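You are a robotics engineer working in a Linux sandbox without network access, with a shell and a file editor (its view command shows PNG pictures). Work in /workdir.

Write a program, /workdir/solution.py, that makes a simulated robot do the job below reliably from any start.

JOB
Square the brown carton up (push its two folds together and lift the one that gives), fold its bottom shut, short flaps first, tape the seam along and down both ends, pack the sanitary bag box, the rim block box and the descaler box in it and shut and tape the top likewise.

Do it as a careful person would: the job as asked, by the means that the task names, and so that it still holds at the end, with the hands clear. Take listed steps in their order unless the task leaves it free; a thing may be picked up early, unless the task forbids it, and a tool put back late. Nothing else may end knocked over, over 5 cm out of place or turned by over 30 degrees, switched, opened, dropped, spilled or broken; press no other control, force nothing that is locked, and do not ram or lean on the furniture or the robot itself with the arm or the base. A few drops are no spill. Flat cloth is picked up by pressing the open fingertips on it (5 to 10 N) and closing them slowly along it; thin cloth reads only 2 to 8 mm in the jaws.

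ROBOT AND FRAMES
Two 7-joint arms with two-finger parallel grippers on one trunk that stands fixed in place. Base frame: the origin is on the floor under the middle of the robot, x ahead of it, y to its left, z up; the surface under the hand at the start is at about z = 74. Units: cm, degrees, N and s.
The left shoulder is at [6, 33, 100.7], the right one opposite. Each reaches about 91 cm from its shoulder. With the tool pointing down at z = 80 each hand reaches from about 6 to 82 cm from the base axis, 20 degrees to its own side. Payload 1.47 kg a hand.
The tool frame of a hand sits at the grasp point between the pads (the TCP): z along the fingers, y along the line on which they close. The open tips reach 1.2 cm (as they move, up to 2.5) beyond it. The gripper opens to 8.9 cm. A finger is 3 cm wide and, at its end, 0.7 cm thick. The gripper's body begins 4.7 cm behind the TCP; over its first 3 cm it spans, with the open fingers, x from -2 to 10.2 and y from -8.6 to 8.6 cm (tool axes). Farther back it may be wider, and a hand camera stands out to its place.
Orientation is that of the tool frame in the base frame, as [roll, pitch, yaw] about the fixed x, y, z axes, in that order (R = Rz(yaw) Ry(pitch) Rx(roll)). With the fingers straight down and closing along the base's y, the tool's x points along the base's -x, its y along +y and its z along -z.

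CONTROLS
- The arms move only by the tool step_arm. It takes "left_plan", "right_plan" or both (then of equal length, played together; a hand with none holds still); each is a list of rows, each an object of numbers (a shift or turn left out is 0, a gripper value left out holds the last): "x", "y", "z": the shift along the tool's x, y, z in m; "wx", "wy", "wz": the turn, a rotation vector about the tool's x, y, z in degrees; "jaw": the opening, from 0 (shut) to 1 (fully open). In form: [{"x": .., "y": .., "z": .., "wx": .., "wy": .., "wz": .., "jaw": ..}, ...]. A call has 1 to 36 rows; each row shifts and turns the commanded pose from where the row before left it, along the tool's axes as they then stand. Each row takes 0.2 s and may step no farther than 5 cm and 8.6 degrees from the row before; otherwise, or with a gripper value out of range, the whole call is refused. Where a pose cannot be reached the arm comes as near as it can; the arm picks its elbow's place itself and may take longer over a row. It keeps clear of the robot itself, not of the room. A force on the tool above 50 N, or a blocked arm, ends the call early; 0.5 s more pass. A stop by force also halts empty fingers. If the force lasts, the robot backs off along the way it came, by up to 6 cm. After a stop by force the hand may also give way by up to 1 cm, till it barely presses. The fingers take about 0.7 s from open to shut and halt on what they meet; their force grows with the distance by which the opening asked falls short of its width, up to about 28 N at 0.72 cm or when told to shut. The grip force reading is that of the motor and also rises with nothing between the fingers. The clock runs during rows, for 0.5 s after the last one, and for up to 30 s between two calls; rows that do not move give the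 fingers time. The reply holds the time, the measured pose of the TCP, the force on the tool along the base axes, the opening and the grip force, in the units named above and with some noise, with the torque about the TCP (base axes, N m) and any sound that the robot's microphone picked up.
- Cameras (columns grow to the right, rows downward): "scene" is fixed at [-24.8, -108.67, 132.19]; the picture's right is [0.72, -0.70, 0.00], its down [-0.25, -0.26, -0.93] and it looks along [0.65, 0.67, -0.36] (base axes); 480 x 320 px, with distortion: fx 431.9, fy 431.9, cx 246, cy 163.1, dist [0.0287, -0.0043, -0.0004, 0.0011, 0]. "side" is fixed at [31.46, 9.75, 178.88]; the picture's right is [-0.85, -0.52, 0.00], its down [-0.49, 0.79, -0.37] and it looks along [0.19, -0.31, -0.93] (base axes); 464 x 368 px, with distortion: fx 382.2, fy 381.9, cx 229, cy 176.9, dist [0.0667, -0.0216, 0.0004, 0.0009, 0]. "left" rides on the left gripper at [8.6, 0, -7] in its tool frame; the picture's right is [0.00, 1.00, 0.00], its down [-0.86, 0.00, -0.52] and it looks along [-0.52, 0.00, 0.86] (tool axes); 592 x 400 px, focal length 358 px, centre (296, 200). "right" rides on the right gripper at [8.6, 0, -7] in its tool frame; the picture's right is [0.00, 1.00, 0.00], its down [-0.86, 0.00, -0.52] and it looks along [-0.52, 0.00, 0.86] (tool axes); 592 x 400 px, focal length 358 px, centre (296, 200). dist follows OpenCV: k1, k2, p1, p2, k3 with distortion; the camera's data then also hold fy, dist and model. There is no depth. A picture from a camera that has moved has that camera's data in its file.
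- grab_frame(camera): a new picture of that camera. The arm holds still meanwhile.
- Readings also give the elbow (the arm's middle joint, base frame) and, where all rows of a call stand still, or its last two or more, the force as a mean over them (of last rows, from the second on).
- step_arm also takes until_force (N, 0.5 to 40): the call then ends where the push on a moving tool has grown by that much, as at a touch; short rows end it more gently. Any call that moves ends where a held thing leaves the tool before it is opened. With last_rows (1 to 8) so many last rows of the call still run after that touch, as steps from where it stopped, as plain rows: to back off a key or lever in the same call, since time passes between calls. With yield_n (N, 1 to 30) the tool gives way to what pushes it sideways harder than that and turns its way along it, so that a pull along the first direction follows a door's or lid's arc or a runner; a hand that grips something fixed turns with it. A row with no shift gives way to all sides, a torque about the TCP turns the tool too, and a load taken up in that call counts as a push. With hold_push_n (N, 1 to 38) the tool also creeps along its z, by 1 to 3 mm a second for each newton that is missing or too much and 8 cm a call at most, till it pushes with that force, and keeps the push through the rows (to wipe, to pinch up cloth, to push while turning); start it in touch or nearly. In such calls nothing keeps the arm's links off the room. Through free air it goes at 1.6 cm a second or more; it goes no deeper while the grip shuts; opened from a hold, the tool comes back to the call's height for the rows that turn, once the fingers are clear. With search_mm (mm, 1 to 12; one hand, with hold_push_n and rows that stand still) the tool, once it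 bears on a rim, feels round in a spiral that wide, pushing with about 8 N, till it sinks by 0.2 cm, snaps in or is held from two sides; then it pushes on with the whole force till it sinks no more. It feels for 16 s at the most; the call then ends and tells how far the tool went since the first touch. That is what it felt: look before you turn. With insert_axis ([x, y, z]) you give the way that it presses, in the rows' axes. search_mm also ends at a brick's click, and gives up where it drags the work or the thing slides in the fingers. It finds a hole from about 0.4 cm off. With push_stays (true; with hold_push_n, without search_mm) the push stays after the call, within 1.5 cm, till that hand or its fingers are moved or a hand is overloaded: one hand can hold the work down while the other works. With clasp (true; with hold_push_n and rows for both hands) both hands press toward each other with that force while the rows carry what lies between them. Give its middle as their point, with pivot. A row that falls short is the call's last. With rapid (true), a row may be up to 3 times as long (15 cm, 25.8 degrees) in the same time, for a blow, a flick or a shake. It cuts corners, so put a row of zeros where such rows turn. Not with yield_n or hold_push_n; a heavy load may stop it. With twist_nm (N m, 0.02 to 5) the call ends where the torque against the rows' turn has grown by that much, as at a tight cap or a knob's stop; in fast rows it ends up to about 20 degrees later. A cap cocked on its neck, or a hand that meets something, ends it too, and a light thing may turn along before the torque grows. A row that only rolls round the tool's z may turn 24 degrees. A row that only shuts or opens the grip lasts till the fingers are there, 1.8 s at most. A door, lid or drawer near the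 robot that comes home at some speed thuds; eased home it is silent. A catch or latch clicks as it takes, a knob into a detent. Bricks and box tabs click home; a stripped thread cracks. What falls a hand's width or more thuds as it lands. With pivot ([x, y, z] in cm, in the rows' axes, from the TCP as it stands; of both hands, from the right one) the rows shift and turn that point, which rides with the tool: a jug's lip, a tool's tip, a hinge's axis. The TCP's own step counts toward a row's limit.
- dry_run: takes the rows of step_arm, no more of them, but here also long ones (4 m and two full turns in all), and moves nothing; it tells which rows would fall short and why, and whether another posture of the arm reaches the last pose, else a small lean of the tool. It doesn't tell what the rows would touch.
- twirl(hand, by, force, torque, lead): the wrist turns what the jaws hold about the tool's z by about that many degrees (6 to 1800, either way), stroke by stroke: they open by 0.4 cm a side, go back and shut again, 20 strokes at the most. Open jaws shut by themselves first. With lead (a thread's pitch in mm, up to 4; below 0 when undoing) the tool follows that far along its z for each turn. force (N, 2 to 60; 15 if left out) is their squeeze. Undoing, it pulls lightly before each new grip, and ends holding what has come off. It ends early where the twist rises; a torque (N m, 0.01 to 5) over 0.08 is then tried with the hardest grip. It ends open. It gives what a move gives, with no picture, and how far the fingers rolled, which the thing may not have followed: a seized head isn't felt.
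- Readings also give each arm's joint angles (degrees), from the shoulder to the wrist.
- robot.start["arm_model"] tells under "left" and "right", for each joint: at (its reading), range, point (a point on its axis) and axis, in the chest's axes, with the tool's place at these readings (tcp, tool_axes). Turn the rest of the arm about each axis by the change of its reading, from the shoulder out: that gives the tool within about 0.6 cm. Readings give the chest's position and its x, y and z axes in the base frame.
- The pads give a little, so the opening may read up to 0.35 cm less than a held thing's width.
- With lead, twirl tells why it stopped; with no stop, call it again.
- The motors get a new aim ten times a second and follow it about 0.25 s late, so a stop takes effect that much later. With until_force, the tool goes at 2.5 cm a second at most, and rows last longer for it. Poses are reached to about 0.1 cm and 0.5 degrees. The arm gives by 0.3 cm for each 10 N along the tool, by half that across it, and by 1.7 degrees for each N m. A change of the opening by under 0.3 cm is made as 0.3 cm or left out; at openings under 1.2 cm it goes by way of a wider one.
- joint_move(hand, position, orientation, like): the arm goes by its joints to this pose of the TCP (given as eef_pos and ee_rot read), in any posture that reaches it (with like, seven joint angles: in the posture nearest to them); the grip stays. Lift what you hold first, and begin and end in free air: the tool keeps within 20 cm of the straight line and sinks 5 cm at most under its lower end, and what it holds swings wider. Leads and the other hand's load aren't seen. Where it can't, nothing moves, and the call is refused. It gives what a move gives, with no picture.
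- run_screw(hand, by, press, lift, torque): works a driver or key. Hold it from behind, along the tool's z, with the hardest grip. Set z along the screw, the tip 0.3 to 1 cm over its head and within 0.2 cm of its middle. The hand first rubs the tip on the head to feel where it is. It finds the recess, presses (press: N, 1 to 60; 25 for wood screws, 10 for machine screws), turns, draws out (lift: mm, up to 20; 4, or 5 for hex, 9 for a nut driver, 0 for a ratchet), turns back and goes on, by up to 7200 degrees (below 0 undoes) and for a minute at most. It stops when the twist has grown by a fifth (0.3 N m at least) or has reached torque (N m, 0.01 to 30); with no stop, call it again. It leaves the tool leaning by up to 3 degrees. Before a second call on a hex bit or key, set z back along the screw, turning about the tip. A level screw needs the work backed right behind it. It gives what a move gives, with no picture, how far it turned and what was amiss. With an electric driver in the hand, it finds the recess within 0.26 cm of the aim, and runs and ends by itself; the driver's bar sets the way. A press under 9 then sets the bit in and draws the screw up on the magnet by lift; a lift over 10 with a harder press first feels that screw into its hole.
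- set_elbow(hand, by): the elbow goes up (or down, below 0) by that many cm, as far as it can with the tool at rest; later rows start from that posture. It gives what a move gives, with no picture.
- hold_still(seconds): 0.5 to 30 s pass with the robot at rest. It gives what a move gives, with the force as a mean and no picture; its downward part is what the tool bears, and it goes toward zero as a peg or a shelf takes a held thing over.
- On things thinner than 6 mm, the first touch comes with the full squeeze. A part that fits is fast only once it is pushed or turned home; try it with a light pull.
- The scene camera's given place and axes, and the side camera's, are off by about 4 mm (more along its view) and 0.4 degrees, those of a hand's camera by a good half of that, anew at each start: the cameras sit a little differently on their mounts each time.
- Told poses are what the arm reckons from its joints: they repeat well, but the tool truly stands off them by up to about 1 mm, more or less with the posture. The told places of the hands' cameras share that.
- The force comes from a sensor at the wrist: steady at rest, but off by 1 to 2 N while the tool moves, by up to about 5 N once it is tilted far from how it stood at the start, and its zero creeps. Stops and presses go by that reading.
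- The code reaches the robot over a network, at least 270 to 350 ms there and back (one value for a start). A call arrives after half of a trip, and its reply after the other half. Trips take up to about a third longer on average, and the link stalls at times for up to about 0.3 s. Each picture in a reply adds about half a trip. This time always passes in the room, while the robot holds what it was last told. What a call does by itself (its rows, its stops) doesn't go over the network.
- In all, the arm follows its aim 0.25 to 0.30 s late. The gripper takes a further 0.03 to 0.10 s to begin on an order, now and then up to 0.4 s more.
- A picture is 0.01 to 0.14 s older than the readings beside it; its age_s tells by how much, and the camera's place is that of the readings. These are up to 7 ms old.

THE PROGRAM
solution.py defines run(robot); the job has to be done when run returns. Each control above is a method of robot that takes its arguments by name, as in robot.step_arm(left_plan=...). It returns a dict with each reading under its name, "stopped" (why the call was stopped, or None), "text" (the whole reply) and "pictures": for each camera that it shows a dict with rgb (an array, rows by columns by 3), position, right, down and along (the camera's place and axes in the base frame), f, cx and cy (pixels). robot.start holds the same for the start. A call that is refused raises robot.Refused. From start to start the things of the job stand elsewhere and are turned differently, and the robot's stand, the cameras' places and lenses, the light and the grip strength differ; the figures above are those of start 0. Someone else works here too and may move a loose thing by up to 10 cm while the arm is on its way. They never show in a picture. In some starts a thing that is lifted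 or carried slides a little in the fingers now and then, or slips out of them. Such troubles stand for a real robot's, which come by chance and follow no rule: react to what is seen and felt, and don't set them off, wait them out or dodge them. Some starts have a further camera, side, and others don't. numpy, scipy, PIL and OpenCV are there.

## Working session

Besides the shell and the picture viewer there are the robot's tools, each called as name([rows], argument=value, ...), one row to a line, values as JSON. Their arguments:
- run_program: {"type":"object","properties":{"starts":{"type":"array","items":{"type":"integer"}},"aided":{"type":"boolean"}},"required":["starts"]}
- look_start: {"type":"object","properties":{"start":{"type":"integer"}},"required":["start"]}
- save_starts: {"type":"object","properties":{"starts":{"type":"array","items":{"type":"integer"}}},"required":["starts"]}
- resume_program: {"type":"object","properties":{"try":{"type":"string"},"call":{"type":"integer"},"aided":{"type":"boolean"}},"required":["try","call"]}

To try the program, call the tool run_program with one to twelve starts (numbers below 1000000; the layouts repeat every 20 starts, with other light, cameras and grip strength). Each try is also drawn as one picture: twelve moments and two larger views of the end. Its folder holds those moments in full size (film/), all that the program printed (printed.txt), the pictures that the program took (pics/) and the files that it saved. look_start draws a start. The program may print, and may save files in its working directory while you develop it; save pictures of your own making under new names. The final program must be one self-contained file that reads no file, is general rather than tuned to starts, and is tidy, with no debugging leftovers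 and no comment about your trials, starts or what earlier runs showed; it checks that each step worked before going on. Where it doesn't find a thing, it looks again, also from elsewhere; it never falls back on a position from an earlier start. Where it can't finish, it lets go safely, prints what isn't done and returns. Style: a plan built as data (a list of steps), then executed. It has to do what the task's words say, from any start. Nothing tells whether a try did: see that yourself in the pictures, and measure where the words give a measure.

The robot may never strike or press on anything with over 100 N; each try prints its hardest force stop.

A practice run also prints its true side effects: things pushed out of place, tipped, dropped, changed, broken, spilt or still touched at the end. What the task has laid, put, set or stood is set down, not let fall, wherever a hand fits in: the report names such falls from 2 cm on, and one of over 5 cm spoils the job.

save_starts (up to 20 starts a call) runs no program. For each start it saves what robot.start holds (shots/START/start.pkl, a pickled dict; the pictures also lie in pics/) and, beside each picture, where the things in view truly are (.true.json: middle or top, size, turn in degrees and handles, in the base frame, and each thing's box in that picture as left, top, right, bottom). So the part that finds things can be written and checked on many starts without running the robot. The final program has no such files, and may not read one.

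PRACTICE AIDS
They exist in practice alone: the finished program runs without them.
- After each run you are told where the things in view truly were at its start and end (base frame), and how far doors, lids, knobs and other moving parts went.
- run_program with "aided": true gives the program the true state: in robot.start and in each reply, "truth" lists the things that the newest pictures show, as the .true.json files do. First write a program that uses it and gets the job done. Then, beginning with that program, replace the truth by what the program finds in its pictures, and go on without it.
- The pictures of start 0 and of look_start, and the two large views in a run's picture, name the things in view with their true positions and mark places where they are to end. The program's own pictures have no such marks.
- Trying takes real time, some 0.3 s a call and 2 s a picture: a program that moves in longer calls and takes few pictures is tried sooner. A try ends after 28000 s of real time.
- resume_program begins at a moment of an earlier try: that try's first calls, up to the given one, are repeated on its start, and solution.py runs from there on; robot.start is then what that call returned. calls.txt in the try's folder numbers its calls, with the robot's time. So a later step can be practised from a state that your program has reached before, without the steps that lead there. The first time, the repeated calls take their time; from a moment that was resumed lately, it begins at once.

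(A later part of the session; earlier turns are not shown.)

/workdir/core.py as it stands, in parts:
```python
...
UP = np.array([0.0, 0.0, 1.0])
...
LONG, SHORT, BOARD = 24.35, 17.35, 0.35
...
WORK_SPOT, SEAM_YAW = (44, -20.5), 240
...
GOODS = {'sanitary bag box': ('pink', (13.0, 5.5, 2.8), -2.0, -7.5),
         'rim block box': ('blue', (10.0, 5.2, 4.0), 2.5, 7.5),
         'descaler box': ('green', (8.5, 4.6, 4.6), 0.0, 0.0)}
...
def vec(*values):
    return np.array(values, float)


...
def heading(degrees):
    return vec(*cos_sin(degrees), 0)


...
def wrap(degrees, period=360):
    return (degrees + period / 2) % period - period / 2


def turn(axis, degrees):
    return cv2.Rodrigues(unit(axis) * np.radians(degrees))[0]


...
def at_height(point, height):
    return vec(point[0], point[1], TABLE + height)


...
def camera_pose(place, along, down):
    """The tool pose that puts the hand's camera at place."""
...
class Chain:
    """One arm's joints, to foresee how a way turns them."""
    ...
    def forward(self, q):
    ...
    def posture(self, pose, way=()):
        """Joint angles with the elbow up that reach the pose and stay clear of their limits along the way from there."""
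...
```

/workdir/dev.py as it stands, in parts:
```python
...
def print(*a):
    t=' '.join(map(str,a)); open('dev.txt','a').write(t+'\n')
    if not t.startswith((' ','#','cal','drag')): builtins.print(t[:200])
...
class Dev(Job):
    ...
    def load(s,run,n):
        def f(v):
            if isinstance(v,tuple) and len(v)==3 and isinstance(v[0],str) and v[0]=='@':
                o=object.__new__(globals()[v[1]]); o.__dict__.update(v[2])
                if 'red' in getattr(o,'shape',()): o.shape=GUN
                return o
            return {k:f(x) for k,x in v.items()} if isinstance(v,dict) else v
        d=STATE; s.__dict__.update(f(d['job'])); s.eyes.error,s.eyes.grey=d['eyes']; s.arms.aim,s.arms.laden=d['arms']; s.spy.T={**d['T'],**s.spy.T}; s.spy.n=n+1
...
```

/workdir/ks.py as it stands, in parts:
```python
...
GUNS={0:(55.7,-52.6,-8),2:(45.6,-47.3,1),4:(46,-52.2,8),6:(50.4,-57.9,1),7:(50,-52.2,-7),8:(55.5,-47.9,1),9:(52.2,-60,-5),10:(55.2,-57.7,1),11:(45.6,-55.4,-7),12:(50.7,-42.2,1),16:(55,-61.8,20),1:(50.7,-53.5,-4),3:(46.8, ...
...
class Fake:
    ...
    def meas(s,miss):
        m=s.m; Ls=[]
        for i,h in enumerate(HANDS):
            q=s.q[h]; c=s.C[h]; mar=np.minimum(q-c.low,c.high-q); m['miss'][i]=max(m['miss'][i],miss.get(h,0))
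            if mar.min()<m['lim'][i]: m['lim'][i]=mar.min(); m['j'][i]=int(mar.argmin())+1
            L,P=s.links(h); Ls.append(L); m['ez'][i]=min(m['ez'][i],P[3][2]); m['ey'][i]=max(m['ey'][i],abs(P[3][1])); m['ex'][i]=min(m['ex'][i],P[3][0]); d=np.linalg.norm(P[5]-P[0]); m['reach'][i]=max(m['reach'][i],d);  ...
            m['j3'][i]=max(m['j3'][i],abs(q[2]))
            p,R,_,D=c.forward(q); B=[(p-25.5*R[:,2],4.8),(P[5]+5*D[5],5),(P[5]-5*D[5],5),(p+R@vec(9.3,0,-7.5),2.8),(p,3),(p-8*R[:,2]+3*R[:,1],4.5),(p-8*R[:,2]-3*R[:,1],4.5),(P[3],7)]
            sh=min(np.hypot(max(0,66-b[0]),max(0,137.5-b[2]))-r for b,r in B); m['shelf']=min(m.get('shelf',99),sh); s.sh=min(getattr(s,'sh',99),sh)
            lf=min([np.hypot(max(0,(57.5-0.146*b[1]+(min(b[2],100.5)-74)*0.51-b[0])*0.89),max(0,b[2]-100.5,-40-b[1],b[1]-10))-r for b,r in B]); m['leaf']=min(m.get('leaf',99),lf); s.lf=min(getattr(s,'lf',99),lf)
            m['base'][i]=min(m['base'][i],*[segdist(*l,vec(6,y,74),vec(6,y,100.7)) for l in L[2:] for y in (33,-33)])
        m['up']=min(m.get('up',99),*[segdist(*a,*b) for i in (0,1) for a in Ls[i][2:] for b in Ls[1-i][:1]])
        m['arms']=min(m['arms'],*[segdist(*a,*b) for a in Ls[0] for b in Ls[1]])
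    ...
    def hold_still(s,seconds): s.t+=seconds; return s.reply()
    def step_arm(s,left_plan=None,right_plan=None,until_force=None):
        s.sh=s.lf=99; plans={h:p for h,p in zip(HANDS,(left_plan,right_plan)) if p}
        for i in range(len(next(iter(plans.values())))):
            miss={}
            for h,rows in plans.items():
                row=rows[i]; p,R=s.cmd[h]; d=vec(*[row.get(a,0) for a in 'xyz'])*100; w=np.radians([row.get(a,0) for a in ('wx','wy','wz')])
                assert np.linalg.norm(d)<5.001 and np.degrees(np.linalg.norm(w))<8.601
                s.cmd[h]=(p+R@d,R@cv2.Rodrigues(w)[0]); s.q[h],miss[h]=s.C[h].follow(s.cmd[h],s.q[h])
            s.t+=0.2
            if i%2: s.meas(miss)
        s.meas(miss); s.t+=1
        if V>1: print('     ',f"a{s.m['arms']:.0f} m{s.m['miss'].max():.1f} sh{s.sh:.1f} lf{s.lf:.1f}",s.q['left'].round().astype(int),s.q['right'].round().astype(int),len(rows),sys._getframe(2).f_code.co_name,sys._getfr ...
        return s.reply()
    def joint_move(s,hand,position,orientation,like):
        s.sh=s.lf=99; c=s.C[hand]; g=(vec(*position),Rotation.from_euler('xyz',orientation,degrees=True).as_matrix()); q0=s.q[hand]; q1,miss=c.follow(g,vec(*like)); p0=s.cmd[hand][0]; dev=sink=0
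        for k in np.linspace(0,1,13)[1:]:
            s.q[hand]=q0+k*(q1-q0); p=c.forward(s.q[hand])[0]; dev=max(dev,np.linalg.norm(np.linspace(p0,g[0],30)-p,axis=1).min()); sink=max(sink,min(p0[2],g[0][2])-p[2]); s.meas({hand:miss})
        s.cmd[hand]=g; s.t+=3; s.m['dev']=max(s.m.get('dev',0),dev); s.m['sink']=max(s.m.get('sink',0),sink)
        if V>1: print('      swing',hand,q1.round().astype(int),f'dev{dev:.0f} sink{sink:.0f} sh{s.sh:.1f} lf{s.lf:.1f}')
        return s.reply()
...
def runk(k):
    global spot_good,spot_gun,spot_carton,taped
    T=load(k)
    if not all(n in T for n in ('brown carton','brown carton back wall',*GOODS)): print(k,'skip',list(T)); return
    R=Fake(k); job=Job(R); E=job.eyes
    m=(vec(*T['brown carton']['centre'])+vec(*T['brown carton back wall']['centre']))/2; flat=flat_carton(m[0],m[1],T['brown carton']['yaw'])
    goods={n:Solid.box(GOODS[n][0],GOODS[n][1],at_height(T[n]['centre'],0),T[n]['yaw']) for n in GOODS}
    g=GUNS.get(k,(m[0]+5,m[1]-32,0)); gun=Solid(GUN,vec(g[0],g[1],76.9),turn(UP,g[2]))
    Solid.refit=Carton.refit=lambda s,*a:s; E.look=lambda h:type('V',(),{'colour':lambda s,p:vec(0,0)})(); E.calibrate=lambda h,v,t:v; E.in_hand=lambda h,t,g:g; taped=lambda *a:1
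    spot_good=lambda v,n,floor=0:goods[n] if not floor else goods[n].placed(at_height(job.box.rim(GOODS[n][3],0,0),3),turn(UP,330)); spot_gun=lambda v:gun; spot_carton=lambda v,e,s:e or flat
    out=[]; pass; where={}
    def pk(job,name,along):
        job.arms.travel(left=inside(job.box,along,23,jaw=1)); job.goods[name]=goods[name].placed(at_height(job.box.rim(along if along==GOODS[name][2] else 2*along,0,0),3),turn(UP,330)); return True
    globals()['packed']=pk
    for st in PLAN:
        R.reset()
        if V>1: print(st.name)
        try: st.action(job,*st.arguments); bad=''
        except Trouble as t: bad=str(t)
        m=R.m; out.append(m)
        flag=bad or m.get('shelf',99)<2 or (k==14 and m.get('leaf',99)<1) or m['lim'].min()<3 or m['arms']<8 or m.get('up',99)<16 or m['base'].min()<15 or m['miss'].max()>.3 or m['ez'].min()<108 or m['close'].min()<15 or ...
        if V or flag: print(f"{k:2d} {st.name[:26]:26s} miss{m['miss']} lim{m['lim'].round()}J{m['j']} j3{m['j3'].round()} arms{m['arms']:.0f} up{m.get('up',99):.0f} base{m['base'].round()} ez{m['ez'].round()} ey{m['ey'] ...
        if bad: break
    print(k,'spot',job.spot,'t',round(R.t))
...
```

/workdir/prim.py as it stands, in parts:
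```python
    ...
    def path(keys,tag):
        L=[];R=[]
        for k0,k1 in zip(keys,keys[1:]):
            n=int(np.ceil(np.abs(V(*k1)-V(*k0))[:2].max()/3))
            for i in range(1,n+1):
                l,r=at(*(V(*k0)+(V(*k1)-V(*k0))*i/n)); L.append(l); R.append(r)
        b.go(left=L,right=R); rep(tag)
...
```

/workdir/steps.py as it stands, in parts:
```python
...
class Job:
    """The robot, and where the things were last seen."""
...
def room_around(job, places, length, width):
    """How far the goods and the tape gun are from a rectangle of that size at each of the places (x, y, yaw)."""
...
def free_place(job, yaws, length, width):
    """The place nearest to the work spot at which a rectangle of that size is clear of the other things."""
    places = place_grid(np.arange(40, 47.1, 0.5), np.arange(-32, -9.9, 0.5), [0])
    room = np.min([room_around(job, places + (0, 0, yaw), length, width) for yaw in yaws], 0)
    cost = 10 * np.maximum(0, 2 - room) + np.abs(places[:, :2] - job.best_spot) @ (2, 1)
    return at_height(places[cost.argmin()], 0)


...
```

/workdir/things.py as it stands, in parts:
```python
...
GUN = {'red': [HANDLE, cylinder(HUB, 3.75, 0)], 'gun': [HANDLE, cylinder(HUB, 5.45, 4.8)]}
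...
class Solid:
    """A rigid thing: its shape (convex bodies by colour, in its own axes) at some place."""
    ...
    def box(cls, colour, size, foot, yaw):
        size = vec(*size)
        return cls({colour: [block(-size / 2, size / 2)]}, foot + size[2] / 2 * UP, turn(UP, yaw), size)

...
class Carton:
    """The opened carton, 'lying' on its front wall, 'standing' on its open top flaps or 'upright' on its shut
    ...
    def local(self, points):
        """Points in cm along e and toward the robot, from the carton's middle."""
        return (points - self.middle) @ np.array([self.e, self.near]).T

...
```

View /workdir/v/a.png

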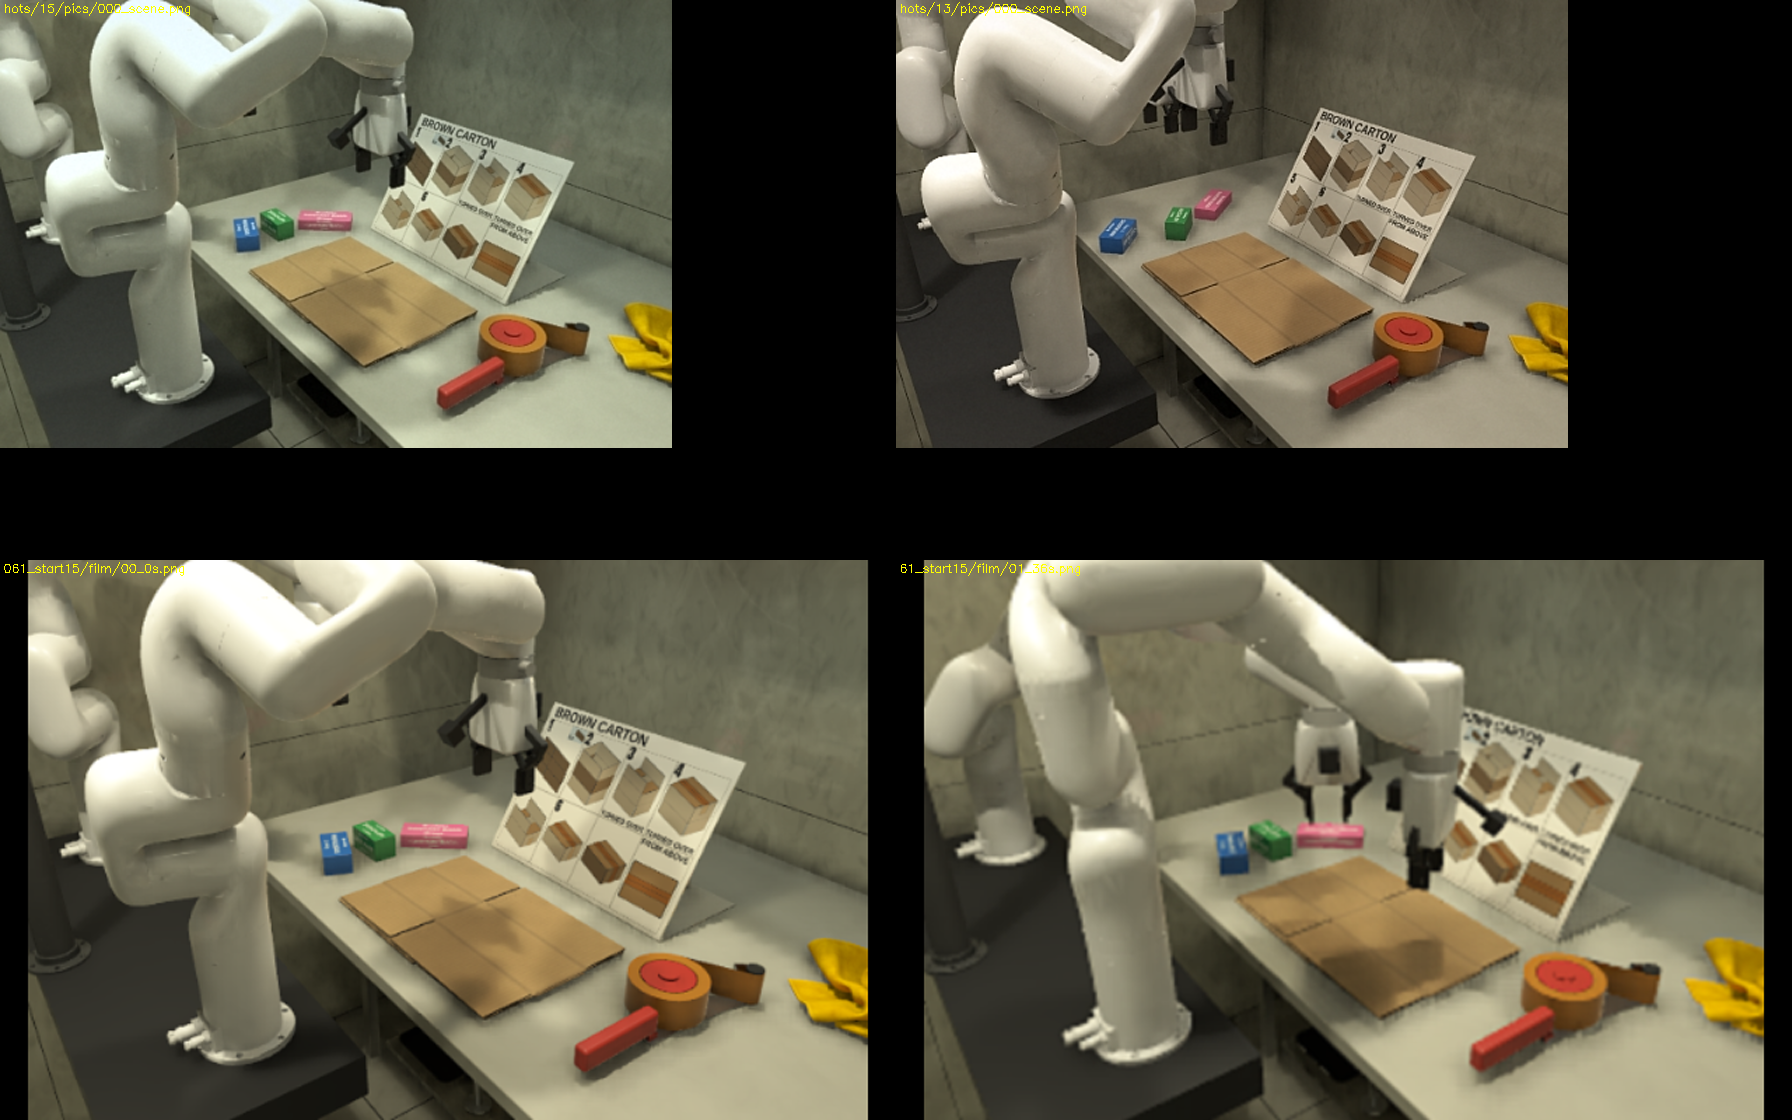

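```bash
cd /workdir
python3 - <<'E'
s=open('ks.py').read()
s=s.replace("until_force=None):\n        s.sh=s.lf=99;","until_force=None,**kw):\n        s.wl=0; s.sh=s.lf=99;")
s=s.replace("        s.sh=s.lf=99; c=s.C[hand]","        s.wl=0; s.sh=s.lf=99; c=s.C[hand]")
s=s.replace("            m['base'][i]=min(","            if i==0: wl=P[3][1]+10*max(0,D[3][1]); m['wl']=max(m.get('wl',0),wl); s.wl=max(getattr(s,'wl',0),wl)\n            m['base'][i]=min(")
s=s.replace("lf{s.lf:.1f}\",s.q","lf{s.lf:.1f} wl{s.wl:.1f}\",s.q").replace("lf{s.lf:.1f}')","lf{s.lf:.1f} wl{s.wl:.1f}')")
s=s.replace("lf{m.get('leaf',99):.1f} {bad}","lf{m.get('leaf',99):.1f} wl{m.get('wl',0):.1f} {bad}")
s=s.replace("flag=bad or","flag=bad or m.get('wl',0)>42 or")
open('ks.py','w').write(s)
E
python3 ks.py 2 15 | grep -E "^[a-z]|wl4[2-9]|wl5" | grep -v "^15" | cut -c1-150 | awk '{$1=$1};1' | head -90
python3 - <<'E'
import pickle,numpy as np
exec(open('/workdir/core.py').read().split('# ---------------------------------------------------------------- the arms')[0]); exec('class Chain'+open('/workdir/core.py').read().split('class Chain')[1].split('class Arms')[0])
o=[]
for k in range(20):
    st=pickle.load(open(f'/workdir/shots/{k}/start.pkl','rb')); c=Chain(st['arm_model']['left'],vec(*st['chest position']),np.array(st['chest axes'])); p,R,P,D=c.forward(vec(*st['left_joint angles'])); o.append((k,round(P[3][1]+10*D[3][1],1)))
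print([(k,float(v)) for k,v in o])
E
```

```text
find the things
swing left [ 11 -14 0 114 32 76 -86] dev1 sink0 sh15.6 lf20.3 wl43.2
swing right [ -35 12 0 80 26 105 -122] dev4 sink0 sh10.5 lf20.3 wl43.2
a37 m0.0 sh11.7 lf20.3 wl43.2 [ 11 -14 0 114 32 76 -86] [ -35 12 0 80 26 105 -122] 1 look_from survey
swing left [ 43 -26 0 115 -22 69 46] dev2 sink0 sh11.7 lf20.8 wl45.9
swing right [-24 -31 0 119 14 63 -27] dev1 sink0 sh12.5 lf24.8 wl45.9
a37 m0.0 sh14.3 lf27.9 wl45.9 [ 43 -26 0 115 -22 69 46] [-24 -31 0 119 14 63 -27] 1 look_from survey
swing left [ 35 7 0 108 0 65 125] dev1 sink0 sh14.3 lf13.7 wl45.0
make room at the folds
swing left [ 48 -23 0 125 -6 34 62] dev4 sink0 sh20.4 lf13.6 wl44.8
swing right [-56 -17 0 110 44 94 -45] dev4 sink0 sh20.5 lf19.1 wl44.8
a24 m0.0 sh20.5 lf29.8 wl44.8 [ 48 -23 0 125 -6 34 62] [-56 -17 0 110 44 94 -45] 1 look_from seek
push the folds together and lift the one that gives
a44 m0.0 sh21.6 lf15.5 wl43.5 [ 42 19 3 104 -1 58 133] [-60 -6 33 133 4 52 63] 15 travel push_folds
swing left [ 45 -27 0 128 -3 34 57] dev2 sink0 sh20.2 lf17.6 wl46.1
swing right [-53 -21 0 113 45 93 -43] dev0 sink0 sh20.5 lf26.1 wl46.1
a32 m0.0 sh20.5 lf29.5 wl46.1 [ 45 -27 0 128 -3 34 57] [-53 -21 0 113 45 93 -43] 1 look_from seek
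stand the carton up
swing left [124 20 -35 142 59 -59 -95] dev8 sink1 sh20.5 lf29.9 wl44.9
swing left [ 44 -30 0 128 5 40 49] dev6 sink0 sh12.6 lf18.3 wl47.2
swing right [-53 -21 0 111 42 98 -41] dev0 sink0 sh20.5 lf30.5 wl47.2
a17 m0.0 sh20.9 lf30.5 wl47.2 [ 44 -30 0 128 5 40 49] [-53 -21 0 111 42 98 -41] 1 look_from seek
square the carton
a20 m0.0 sh20.7 lf24.5 wl45.0 [52 18 2 77 -1 85 17] [-52 -36 33 126 19 86 11] 12 travel square_up
swing left [ 40 -35 0 133 4 37 48] dev4 sink0 sh12.7 lf18.4 wl48.8
swing right [-48 -30 0 121 45 90 -38] dev1 sink0 sh20.9 lf27.8 wl48.8
a19 m0.0 sh21.0 lf29.3 wl48.8 [ 40 -35 0 133 4 37 48] [-48 -30 0 121 45 90 -38] 1 look_from seek
fold the short bottom flaps in
a36 m0.0 sh6.5 lf13.9 wl46.9 [34 27 0 64 15 88 93] [-68 -51 31 132 38 98 76] 18 travel fold_short_flaps
swing left [ 40 -35 0 133 4 37 48] dev4 sink0 sh11.7 lf18.6 wl48.8
swing right [-48 -30 0 121 45 90 -38] dev3 sink0 sh21.0 lf29.3 wl48.8
a17 m0.0 sh21.0 lf29.3 wl48.8 [ 40 -35 0 133 4 37 48] [-48 -30 0 121 45 90 -38] 1 look_from seek
fold the long bottom flaps shut
swing left [ 9 18 0 101 80 108 -121] dev8 sink6 sh14.2 lf10.3 wl47.4
take the tape gun for the bottom
tape the bottom seam
put the tape gun back after the bottom
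check the bottom seam
swing left [ 30 -20 0 135 54 32 0] dev5 sink2 sh15.2 lf17.8 wl44.2
swing right [-59 -27 0 138 55 91 -53] dev2 sink0 sh16.9 lf17.8 wl44.2
a28 m0.0 sh23.0 lf17.8 wl44.2 [ 30 -20 0 135 54 32 0] [-59 -27 0 138 55 91 -53] 1 look_from check_seam
swing left [ 40 -35 0 133 4 37 48] dev1 sink0 sh20.6 lf19.0 wl48.8
swing right [-48 -30 0 121 45 90 -38] dev0 sink0 sh21.0 lf29.3 wl48.8
a28 m0.0 sh21.0 lf29.3 wl48.8 [ 40 -35 0 133 4 37 48] [-48 -30 0 121 45 90 -38] 1 look_from seek
turn the carton over
a43 m0.0 sh11.0 lf6.9 wl47.0 [32 26 -8 81 39 80 75] [-65 -46 23 149 48 90 63] 18 travel turn_over
swing left [ 40 -35 0 133 4 37 48] dev1 sink0 sh12.4 lf8.5 wl48.8
swing right [-48 -30 0 121 45 90 -38] dev1 sink0 sh21.0 lf29.3 wl48.8
a29 m0.0 sh21.0 lf29.3 wl48.8 [ 40 -35 0 133 4 37 48] [-48 -30 0 121 45 90 -38] 1 look_from seek
spread the long flaps
a14 m0.0 sh11.8 lf13.3 wl48.5 [ 69 16 -12 92 -3 61 -151] [-37 1 46 107 7 81 37] 30 travel spread_long_flaps
swing left [ 40 -35 0 133 4 37 48] dev2 sink0 sh8.8 lf12.8 wl48.8
swing right [-48 -30 0 121 45 90 -38] dev3 sink0 sh9.1 lf13.6 wl48.8
a14 m0.0 sh21.0 lf29.3 wl48.8 [ 40 -35 0 133 4 37 48] [-48 -30 0 121 45 90 -38] 1 look_from seek
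pack the sanitary bag box
swing left [ 45 -3 0 101 -30 59 55] dev1 sink0 sh12.4 lf20.7 wl48.0
push the sanitary bag box aside
pack the rim block box
swing left [ 51 -18 0 108 -19 75 54] dev2 sink0 sh20.5 lf20.2 wl42.3
a33 m0.0 sh20.9 lf29.7 wl42.3 [ 51 -18 0 108 -19 75 54] [-48 -30 0 121 45 90 -38] 1 look_from seek
swing left [ 36 -10 0 124 15 63 -84] dev1 sink0 sh21.0 lf21.6 wl42.2
push the rim block box aside
pack the descaler box
swing left [ 49 -17 0 111 -25 67 56] dev3 sink0 sh18.6 lf23.3 wl42.2
a27 m0.0 sh18.7 lf26.5 wl42.2 [ 49 -17 0 111 -25 67 56] [-48 -30 0 121 45 90 -38] 1 look_from seek
fold the short top flaps in
swing left [ 40 -35 0 133 4 37 48] dev3 sink0 sh14.5 lf14.2 wl48.8
swing right [-48 -30 0 121 45 90 -38] dev4 sink0 sh21.0 lf26.8 wl48.8
a17 m0.0 sh21.0 lf29.3 wl48.8 [ 40 -35 0 133 4 37 48] [-48 -30 0 121 45 90 -38] 1 look_from seek
fold the long top flaps shut
swing left [ 9 21 0 109 76 106 -147] dev6 sink3 sh19.3 lf11.4 wl47.3
take the tape gun for the top
tape the top seam
put the tape gun back after the top
check the top seam
swing left [ 32 -13 0 140 73 25 -21] dev7 sink3 sh15.2 lf13.1 wl42.3
swing right [-57 -21 0 146 56 82 -64] dev2 sink0 sh17.1 lf13.1 wl42.3
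a28 m0.0 sh30.2 lf13.1 wl42.3 [ 32 -13 0 140 73 25 -21] [-57 -21 0 146 56 82 -64] 1 look_from check_seam
swing left [ 40 -35 0 133 4 37 48] dev2 sink0 sh21.0 lf14.3 wl48.8
swing right [-48 -30 0 121 45 90 -38] dev1 sink0 sh21.0 lf29.3 wl48.8
a28 m0.0 sh21.0 lf29.3 wl48.8 [ 40 -35 0 133 4 37 48] [-48 -30 0 121 45 90 -38] 1 look_from seek
[(0, 42.9), (1, 42.6), (2, 53.7), (3, 44.1), (4, 43.3), (5, 40.2), (6, 40.2), (7, 47.6), (8, 52.0), (9, 37.3), (10, 40.0), (11, 42.7), (12, 53.7), (13, 37.5), (14, 49.7), (15, 39.1), (16, 41.8), (17, 43.7), (18, 40.8), (19, 45.9)]
```

```bash
cd /workdir && cat > /tmp/sc.py <<'E'
import sys; sys.argv=['x']; sys.path.insert(0,'/workdir')
exec(open('/workdir/ks.py').read().split("if __name__")[0])
R=Fake(15); c=R.C['left']
def ev(pose):
    q=c.posture(pose); p,Rm,P,D=c.forward(q)
    B=[(p-25.5*Rm[:,2],4.8),(P[5]+5*D[5],5),(P[5]-5*D[5],5),(p+Rm@vec(9.3,0,-7.5),2.8),(p,3),(p-8*Rm[:,2]+3*Rm[:,1],4.5),(p-8*Rm[:,2]-3*Rm[:,1],4.5)]
    sh=min(np.hypot(max(0,66-b[0]),max(0,137.5-b[2]))-r for b,r in B)
    return f"{P[3][1]+10*max(0,D[3][1]):.1f}/{sh:.0f}"
def aim(place,t): return camera_pose(place,t-place,vec(-1,0,0))
print('carton (44,-20)')
for h in (46,53,60):
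  for x in (48,52,56,60): print(h,x,[ (y,ev(aim(vec(x,y,74+h),vec(44,-20,83)))) for y in (-4,0,4,8,14,19)])
print('goods straight over y')
for h in (46,53,60):
  for x in (50,54,58): print(h,x,[ (y,ev(aim(vec(x,y,74+h),vec(42,y,83))),ev(aim(vec(x,y,74+h),vec(60,y,83)))) for y in (-4,5,12,20)])
print('turned',[(x,y,ev(camera_pose(vec(x,y,122),-UP,heading(90)))) for x in (46,50) for y in (4,7,10)])
print('ahead',[(x,y,ev(camera_pose(vec(x,y,130),-UP,vec(-1,0,0))),ev(aim(vec(x,y,130),vec(46,10,74)))) for x in (50,54,58) for y in (2,6,10)])
E
python3 /tmp/sc.py | tr -d "'"; python3 - <<'E'
import sys; sys.path.insert(0,'/workdir')
from lay import load
import numpy as np
P=np.array([load(k)[n]['centre'][:2] for k in range(20) for n in ('sanitary bag box','rim block box','descaler box') if n in load(k)]); print(len(P),P.min(0),P.max(0),np.percentile(P[:,1],[50,80,95]))
E
```

```text
carton (44,-20)
46 48 [(-4, 39.2/22), (0, 42.0/22), (4, 44.4/22), (8, 46.1/22), (14, 47.7/22), (19, 47.4/22)]
46 52 [(-4, 37.8/19), (0, 40.5/19), (4, 42.6/19), (8, 44.2/19), (14, 45.5/19), (19, 45.3/19)]
46 56 [(-4, 36.3/17), (0, 38.9/17), (4, 41.0/17), (8, 42.5/17), (14, 43.8/17), (19, 43.9/17)]
46 60 [(-4, 34.8/13), (0, 37.4/13), (4, 39.5/14), (8, 41.0/14), (14, 42.5/15), (19, 43.0/15)]
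53 48 [(-4, 38.8/17), (0, 41.8/17), (4, 44.3/17), (8, 46.1/17), (14, 47.4/17), (19, 47.0/17)]
53 52 [(-4, 37.2/14), (0, 40.1/14), (4, 42.4/14), (8, 44.1/14), (14, 45.4/14), (19, 45.2/14)]
53 56 [(-4, 35.5/11), (0, 38.4/11), (4, 40.7/11), (8, 42.3/11), (14, 43.7/11), (19, 43.9/11)]
53 60 [(-4, 33.6/8), (0, 36.7/9), (4, 39.0/9), (8, 40.8/9), (14, 42.4/9), (19, 43.0/9)]
60 48 [(-4, 37.2/15), (0, 40.5/15), (4, 43.2/15), (8, 45.2/15), (14, 46.7/15), (19, 46.4/15)]
60 52 [(-4, 35.4/11), (0, 38.7/11), (4, 41.3/11), (8, 43.2/11), (14, 44.7/11), (19, 44.7/11)]
60 56 [(-4, 33.3/7), (0, 36.8/7), (4, 39.5/7), (8, 41.4/7), (14, 43.1/7), (19, 43.5/7)]
60 60 [(-4, 30.5/3), (0, 34.8/3), (4, 37.7/3), (8, 39.8/3), (14, 41.9/3), (19, 42.7/3)]
goods straight over y
46 50 [(-4, 35.4/20, 36.6/20), (5, 41.3/20, 42.6/20), (12, 44.4/20, 45.5/20), (20, 45.9/20, 46.4/20)]
46 54 [(-4, 33.5/18, 35.4/18), (5, 39.1/18, 41.0/18), (12, 42.2/18, 43.8/18), (20, 43.9/18, 45.0/18)]
46 58 [(-4, 31.3/14, 34.0/16), (5, 37.0/14, 39.3/16), (12, 40.2/14, 42.1/16), (20, 42.3/14, 43.7/16)]
53 50 [(-4, 34.6/16, 36.8/16), (5, 40.9/16, 42.9/16), (12, 44.1/16, 46.0/16), (20, 45.6/16, 46.9/16)]
53 54 [(-4, 32.4/12, 35.3/12), (5, 38.6/12, 41.1/12), (12, 41.8/12, 44.0/12), (20, 43.7/12, 45.3/12)]
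53 58 [(-4, 29.8/10, 33.6/10), (5, 36.3/10, 39.2/10), (12, 39.8/10, 42.1/10), (20, 42.1/10, 43.8/10)]
60 50 [(-4, 32.5/13, 35.8/13), (5, 39.4/13, 42.2/13), (12, 43.0/13, 45.4/13), (20, 44.9/13, 46.7/13)]
60 54 [(-4, 29.6/9, 34.0/9), (5, 37.0/9, 40.2/9), (12, 40.7/9, 43.4/9), (20, 43.0/9, 44.9/9)]
60 58 [(-4, 27.5/6, 31.9/5), (5, 34.3/5, 38.2/5), (12, 38.5/5, 41.4/5), (20, 41.4/5, 43.4/5)]
turned [(46, 4, 42.7/16), (46, 7, 43.0/16), (46, 10, 43.2/16), (50, 4, 41.6/12), (50, 7, 42.2/12), (50, 10, 42.5/12)]
ahead [(50, 2, 39.8/14, 38.1/14), (50, 6, 42.2/14, 41.2/14), (50, 10, 44.2/14, 43.7/14), (54, 2, 38.3/11, 36.0/11), (54, 6, 40.7/11, 39.1/11), (54, 10, 42.5/11, 41.5/11), (58, 2, 36.9/7, 33.6/7), (58, 6, 39.1/7, 36.9/7), (58, 10, 41.0/7, 39.5/7)]
60 [28.  -0.6] [64.4 24. ] [11.9 16.8 21.3]
```

```bash
cd /workdir && sed -n 131,147p runs/061_start29/dev.txt | cut -c1-130; echo; grep -A32 "## pack the descaler box call 232" runs/061_start13/dev.txt | grep -v -E "blocked|saw|   q" | cut -c1-150
```

```text
## pack the descaler box call 278 t=618
  descaler [48.5  3.7 76.3] 83 a0.97 err[-0.   0.1  0. ] -0.7
  grip 0.1 4.17
Could not pack the descaler box: the fingers missed the descaler box.
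  trouble 638 L[0 0 0] R[-1  0  1] w4.2,8.9 C[ 44.  -20.5  79.2] e241 az1.0 th88 b:90,89,90,89 t:-25,0,-24,0 
   q [ 28  22   3 123  23  30 -86] [-45 -30  -2 121  44  89 -37]
## let go call 289 t=638
## see the carton call 292 t=646
  saw15 upright a0.89 err[-0.2  0.2] -0.6 th90 [-22   3 -26   1] | C[ 44.  -20.5  79.2] e241 az1.0 th88 b:90,89,90,89 t:-25,0,-24,
## pack the descaler box call 297 t=652
  descaler [51.4 10.9 76.3] 83 a0.96 err[-0.   0.1  0. ] 0.1
  grip 15.1 4.56
  inhand a0.98 [ 0.3 -0.   1.9] 14.1 nominal [ 0.6 -0.   1.7] 14.0 err[ 0.2  0.1 -0.1] 
  down 708 L[ 0  0 -2] R[-1  0  1] w4.6,8.9 C[ 44.  -20.5  79.2] e241 az1.0 th88 b:90,89,90,89 t:-25,0,-24,0 
  descaler [ 43.5 -20.3  77. ] 150 a0.98 err[-0.2  0.1  0.3] 0.3
  in box [0.1 0.4] 0
## fold the short top flaps in call 316 t=714

## pack the descaler box call 232 t=517
  descaler [46.8 -0.1 76.3] 48 a0.93 err[ 0.1 -0.   0. ] 0.1
  grip 8.6 4.56
Could not pack the descaler box: a move was stopped: stopped in row 8 (left hand): the held thing left the tool; the commanded pose is now the measure
  trouble 535 L[0 0 1] R[0 0 0] w4.1,8.8 C[ 44.  -21.6  79.2] e241 az1.0 th88 b:90,89,90,89 t:-25,0,-24,0 thud
## let go call 244 t=535
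## see the carton call 247 t=540
## pack the descaler box call 252 t=545
  descaler [47.1 -0.3 76.3] 48 a0.95 err[ 0.1 -0.   0. ] -0.0
   STOP stopped in row 1 (left hand): the force on the tool changed by as much as was asked; the commanded pose now lies on the row's line, as far alo
Could not pack the descaler box: the fingers met something at the descaler box.
  trouble 564 L[-1  0  4] R[0 0 0] w6.4,8.8 C[ 44.  -21.6  79.2] e241 az1.0 th88 b:90,89,90,89 t:-25,0,-24,0 
## let go call 264 t=564
## see the carton call 267 t=571
## pack the descaler box call 272 t=576
  descaler [47.1 -0.3 76.3] 48 a0.94 err[ 0.1 -0.   0. ] 0.2
  grip 9.8 4.56
  inhand a0.99 [-0.4  0.   2.1] 14.3 nominal [-0.6  0.   1.7] 14.0 err[-0.2 -0.  -0.3] 
  down 610 L[-1  0 -1] R[ 0  0 -1] w4.6,8.8 C[ 44.  -21.8  79.2] e240 az1.0 th88 b:90,89,90,89 t:-25,0,-24,1 
  descaler [ 43.6 -21.3  77. ] 151 a0.99 err[-0.1  0.1  0.3] 0.8
  in box [-0.   0.3] 1
## fold the short top flaps in call 293 t=616
  creased 626 L[ 0 -1  6] R[2 2 3] w0.0,0.0 C[ 44.  -21.8  79.2] e240 az1.0 th88 b:90,89,90,89 t:-25,115,-24,116 
## fold the long top flaps shut call 302 t=646
```

```bash
cd /workdir && cat > /tmp/sc2.py <<'E'
import sys; sys.argv=['x']; sys.path.insert(0,'/workdir')
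exec(open('/workdir/ks.py').read().split("if __name__")[0])
for k in range(20):
    T=load(k)
    if 'brown carton' not in T or 'brown carton back wall' not in T: print(k,'skip'); continue
    job=Job(Fake(k)); m=(vec(*T['brown carton']['centre'])+vec(*T['brown carton back wall']['centre']))/2
    job.goods={n:Solid.box(GOODS[n][0],GOODS[n][1],at_height(T[n]['centre'],0),T[n]['yaw']) for n in GOODS}
    g=GUNS.get(k,(m[0]+5,m[1]-32,0)); job.gun=Solid(GUN,vec(g[0],g[1],76.9),turn(UP,g[2]))
    job.best_spot=np.clip(m[0]+3.5,41.5,44),-20.5
    spot=free_place(job,SEAM_YAW+np.arange(0,31,10),LONG+1,SHORT+2); box=Carton('upright',*spot[:2],240); o=[]
    for n,g in job.goods.items():
        w=heading(wrap(g.yaw+30,180)-30); v=np.cross(UP,w)
        P=np.array([g.middle+a*w+b*v for a,b in ((8.8,2.5),(8.8,-2.5),(-8.8,2.5),(-8.8,-2.5),(-7,5),(-7,-5),(1,7.8),(1,-7.8),(-3.5,7.8),(-3.5,-7.8))]); L=np.abs(box.local(P))
        o.append(np.maximum(L[:,0]-12.4,L[:,1]-12.6).min())
    print(k,spot[:2],'hand gap',np.array(o),'centres',np.array([np.linalg.norm(np.maximum(0,np.abs(box.local(g.middle))-12.5)) for g in job.goods.values()]),'gun room',room_around(job,np.array([[*spot[:2],240]]),25,19).round(1), job.gun.middle[:2], k in GUNS)
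E
python3 /tmp/sc2.py
```

```text
0 [ 44.  -20.5] hand gap [19.1  7.1 12.5] centres [27.3 16.7 21.6] gun room [11.1] [ 55.7 -52.6] True
1 [ 44.  -20.5] hand gap [14.1  8.7  4.6] centres [23.  20.3 13.9] gun room [8.9] [ 50.7 -53.5] True
2 [ 44.  -20.5] hand gap [16.7 13.3 16.2] centres [25.5 21.2 26.3] gun room [3.9] [ 45.6 -47.3] True
3 [ 44.  -20.5] hand gap [11.4  8.8  2.9] centres [19.1 19.7 12.3] gun room [7.2] [ 46.8 -52.1] True
4 [ 43.  -20.5] hand gap [10.5  7.7 10.5] centres [18.9 18.3 20.7] gun room [7.3] [ 46.  -52.2] True
5 [ 44.  -20.5] hand gap [18.6  9.9 13. ] centres [27.1 17.6 22.6] gun room [8.6] [ 51.1 -49.4] True
6 [ 44.  -20.5] hand gap [9.8 8.4 3.8] centres [18.3 16.8 11.3] gun room [7.7] [ 50.4 -57.9] True
7 [ 44.  -20.5] hand gap [15.4  5.7  5.8] centres [23.5 14.4 14. ] gun room [8.8] [ 50.  -52.2] True
8 [ 44.  -20.5] hand gap [26.1 10.3 15.8] centres [34.5 20.4 24.6] gun room [9.5] [ 55.5 -47.9] True
9 [ 44.  -20.5] hand gap [9.3 2.9 1.7] centres [17.5 11.8 10.6] gun room [5.8] [ 52.2 -60. ] True
10 [ 44.  -20.5] hand gap [9.3 6.4 7.2] centres [18.  13.7 15.9] gun room [7.7] [ 55.2 -57.7] True
11 [ 44.  -20.5] hand gap [11.1  9.3  8.8] centres [18.2 19.1 18.3] gun room [10.] [ 45.6 -55.4] True
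12 [ 44.  -19.5] hand gap [22.7  9.6 17.2] centres [31.4 21.8 25. ] gun room [4.9] [ 50.7 -42.2] True
13 [ 44. -21.] hand gap [10.6  1.7 -2.1] centres [19.6  9.4  6.9] gun room [2.3] [ 50.5 -62. ] False
14 [ 41.5 -20.5] hand gap [19.4  9.7 15.2] centres [28.5 21.5 24.5] gun room [5.9] [ 42.6 -50.2] False
15 [ 44.  -20.5] hand gap [4.1 0.6 0.3] centres [11.8  6.7  9.1] gun room [4.1] [ 50.5 -62. ] False
16 [ 44.  -20.5] hand gap [15.   2.4 10.1] centres [22.7 12.3 17.5] gun room [6.6] [ 55.  -61.8] True
17 [ 44.  -20.5] hand gap [12.4  4.5  6.5] centres [21.1 12.6 16.6] gun room [7.9] [ 45.5 -52.9] True
18 [ 44.  -20.5] hand gap [12.9  4.7  6.4] centres [20.8 14.2 14. ] gun room [8.7] [ 50.1 -54. ] False
19 skip
```

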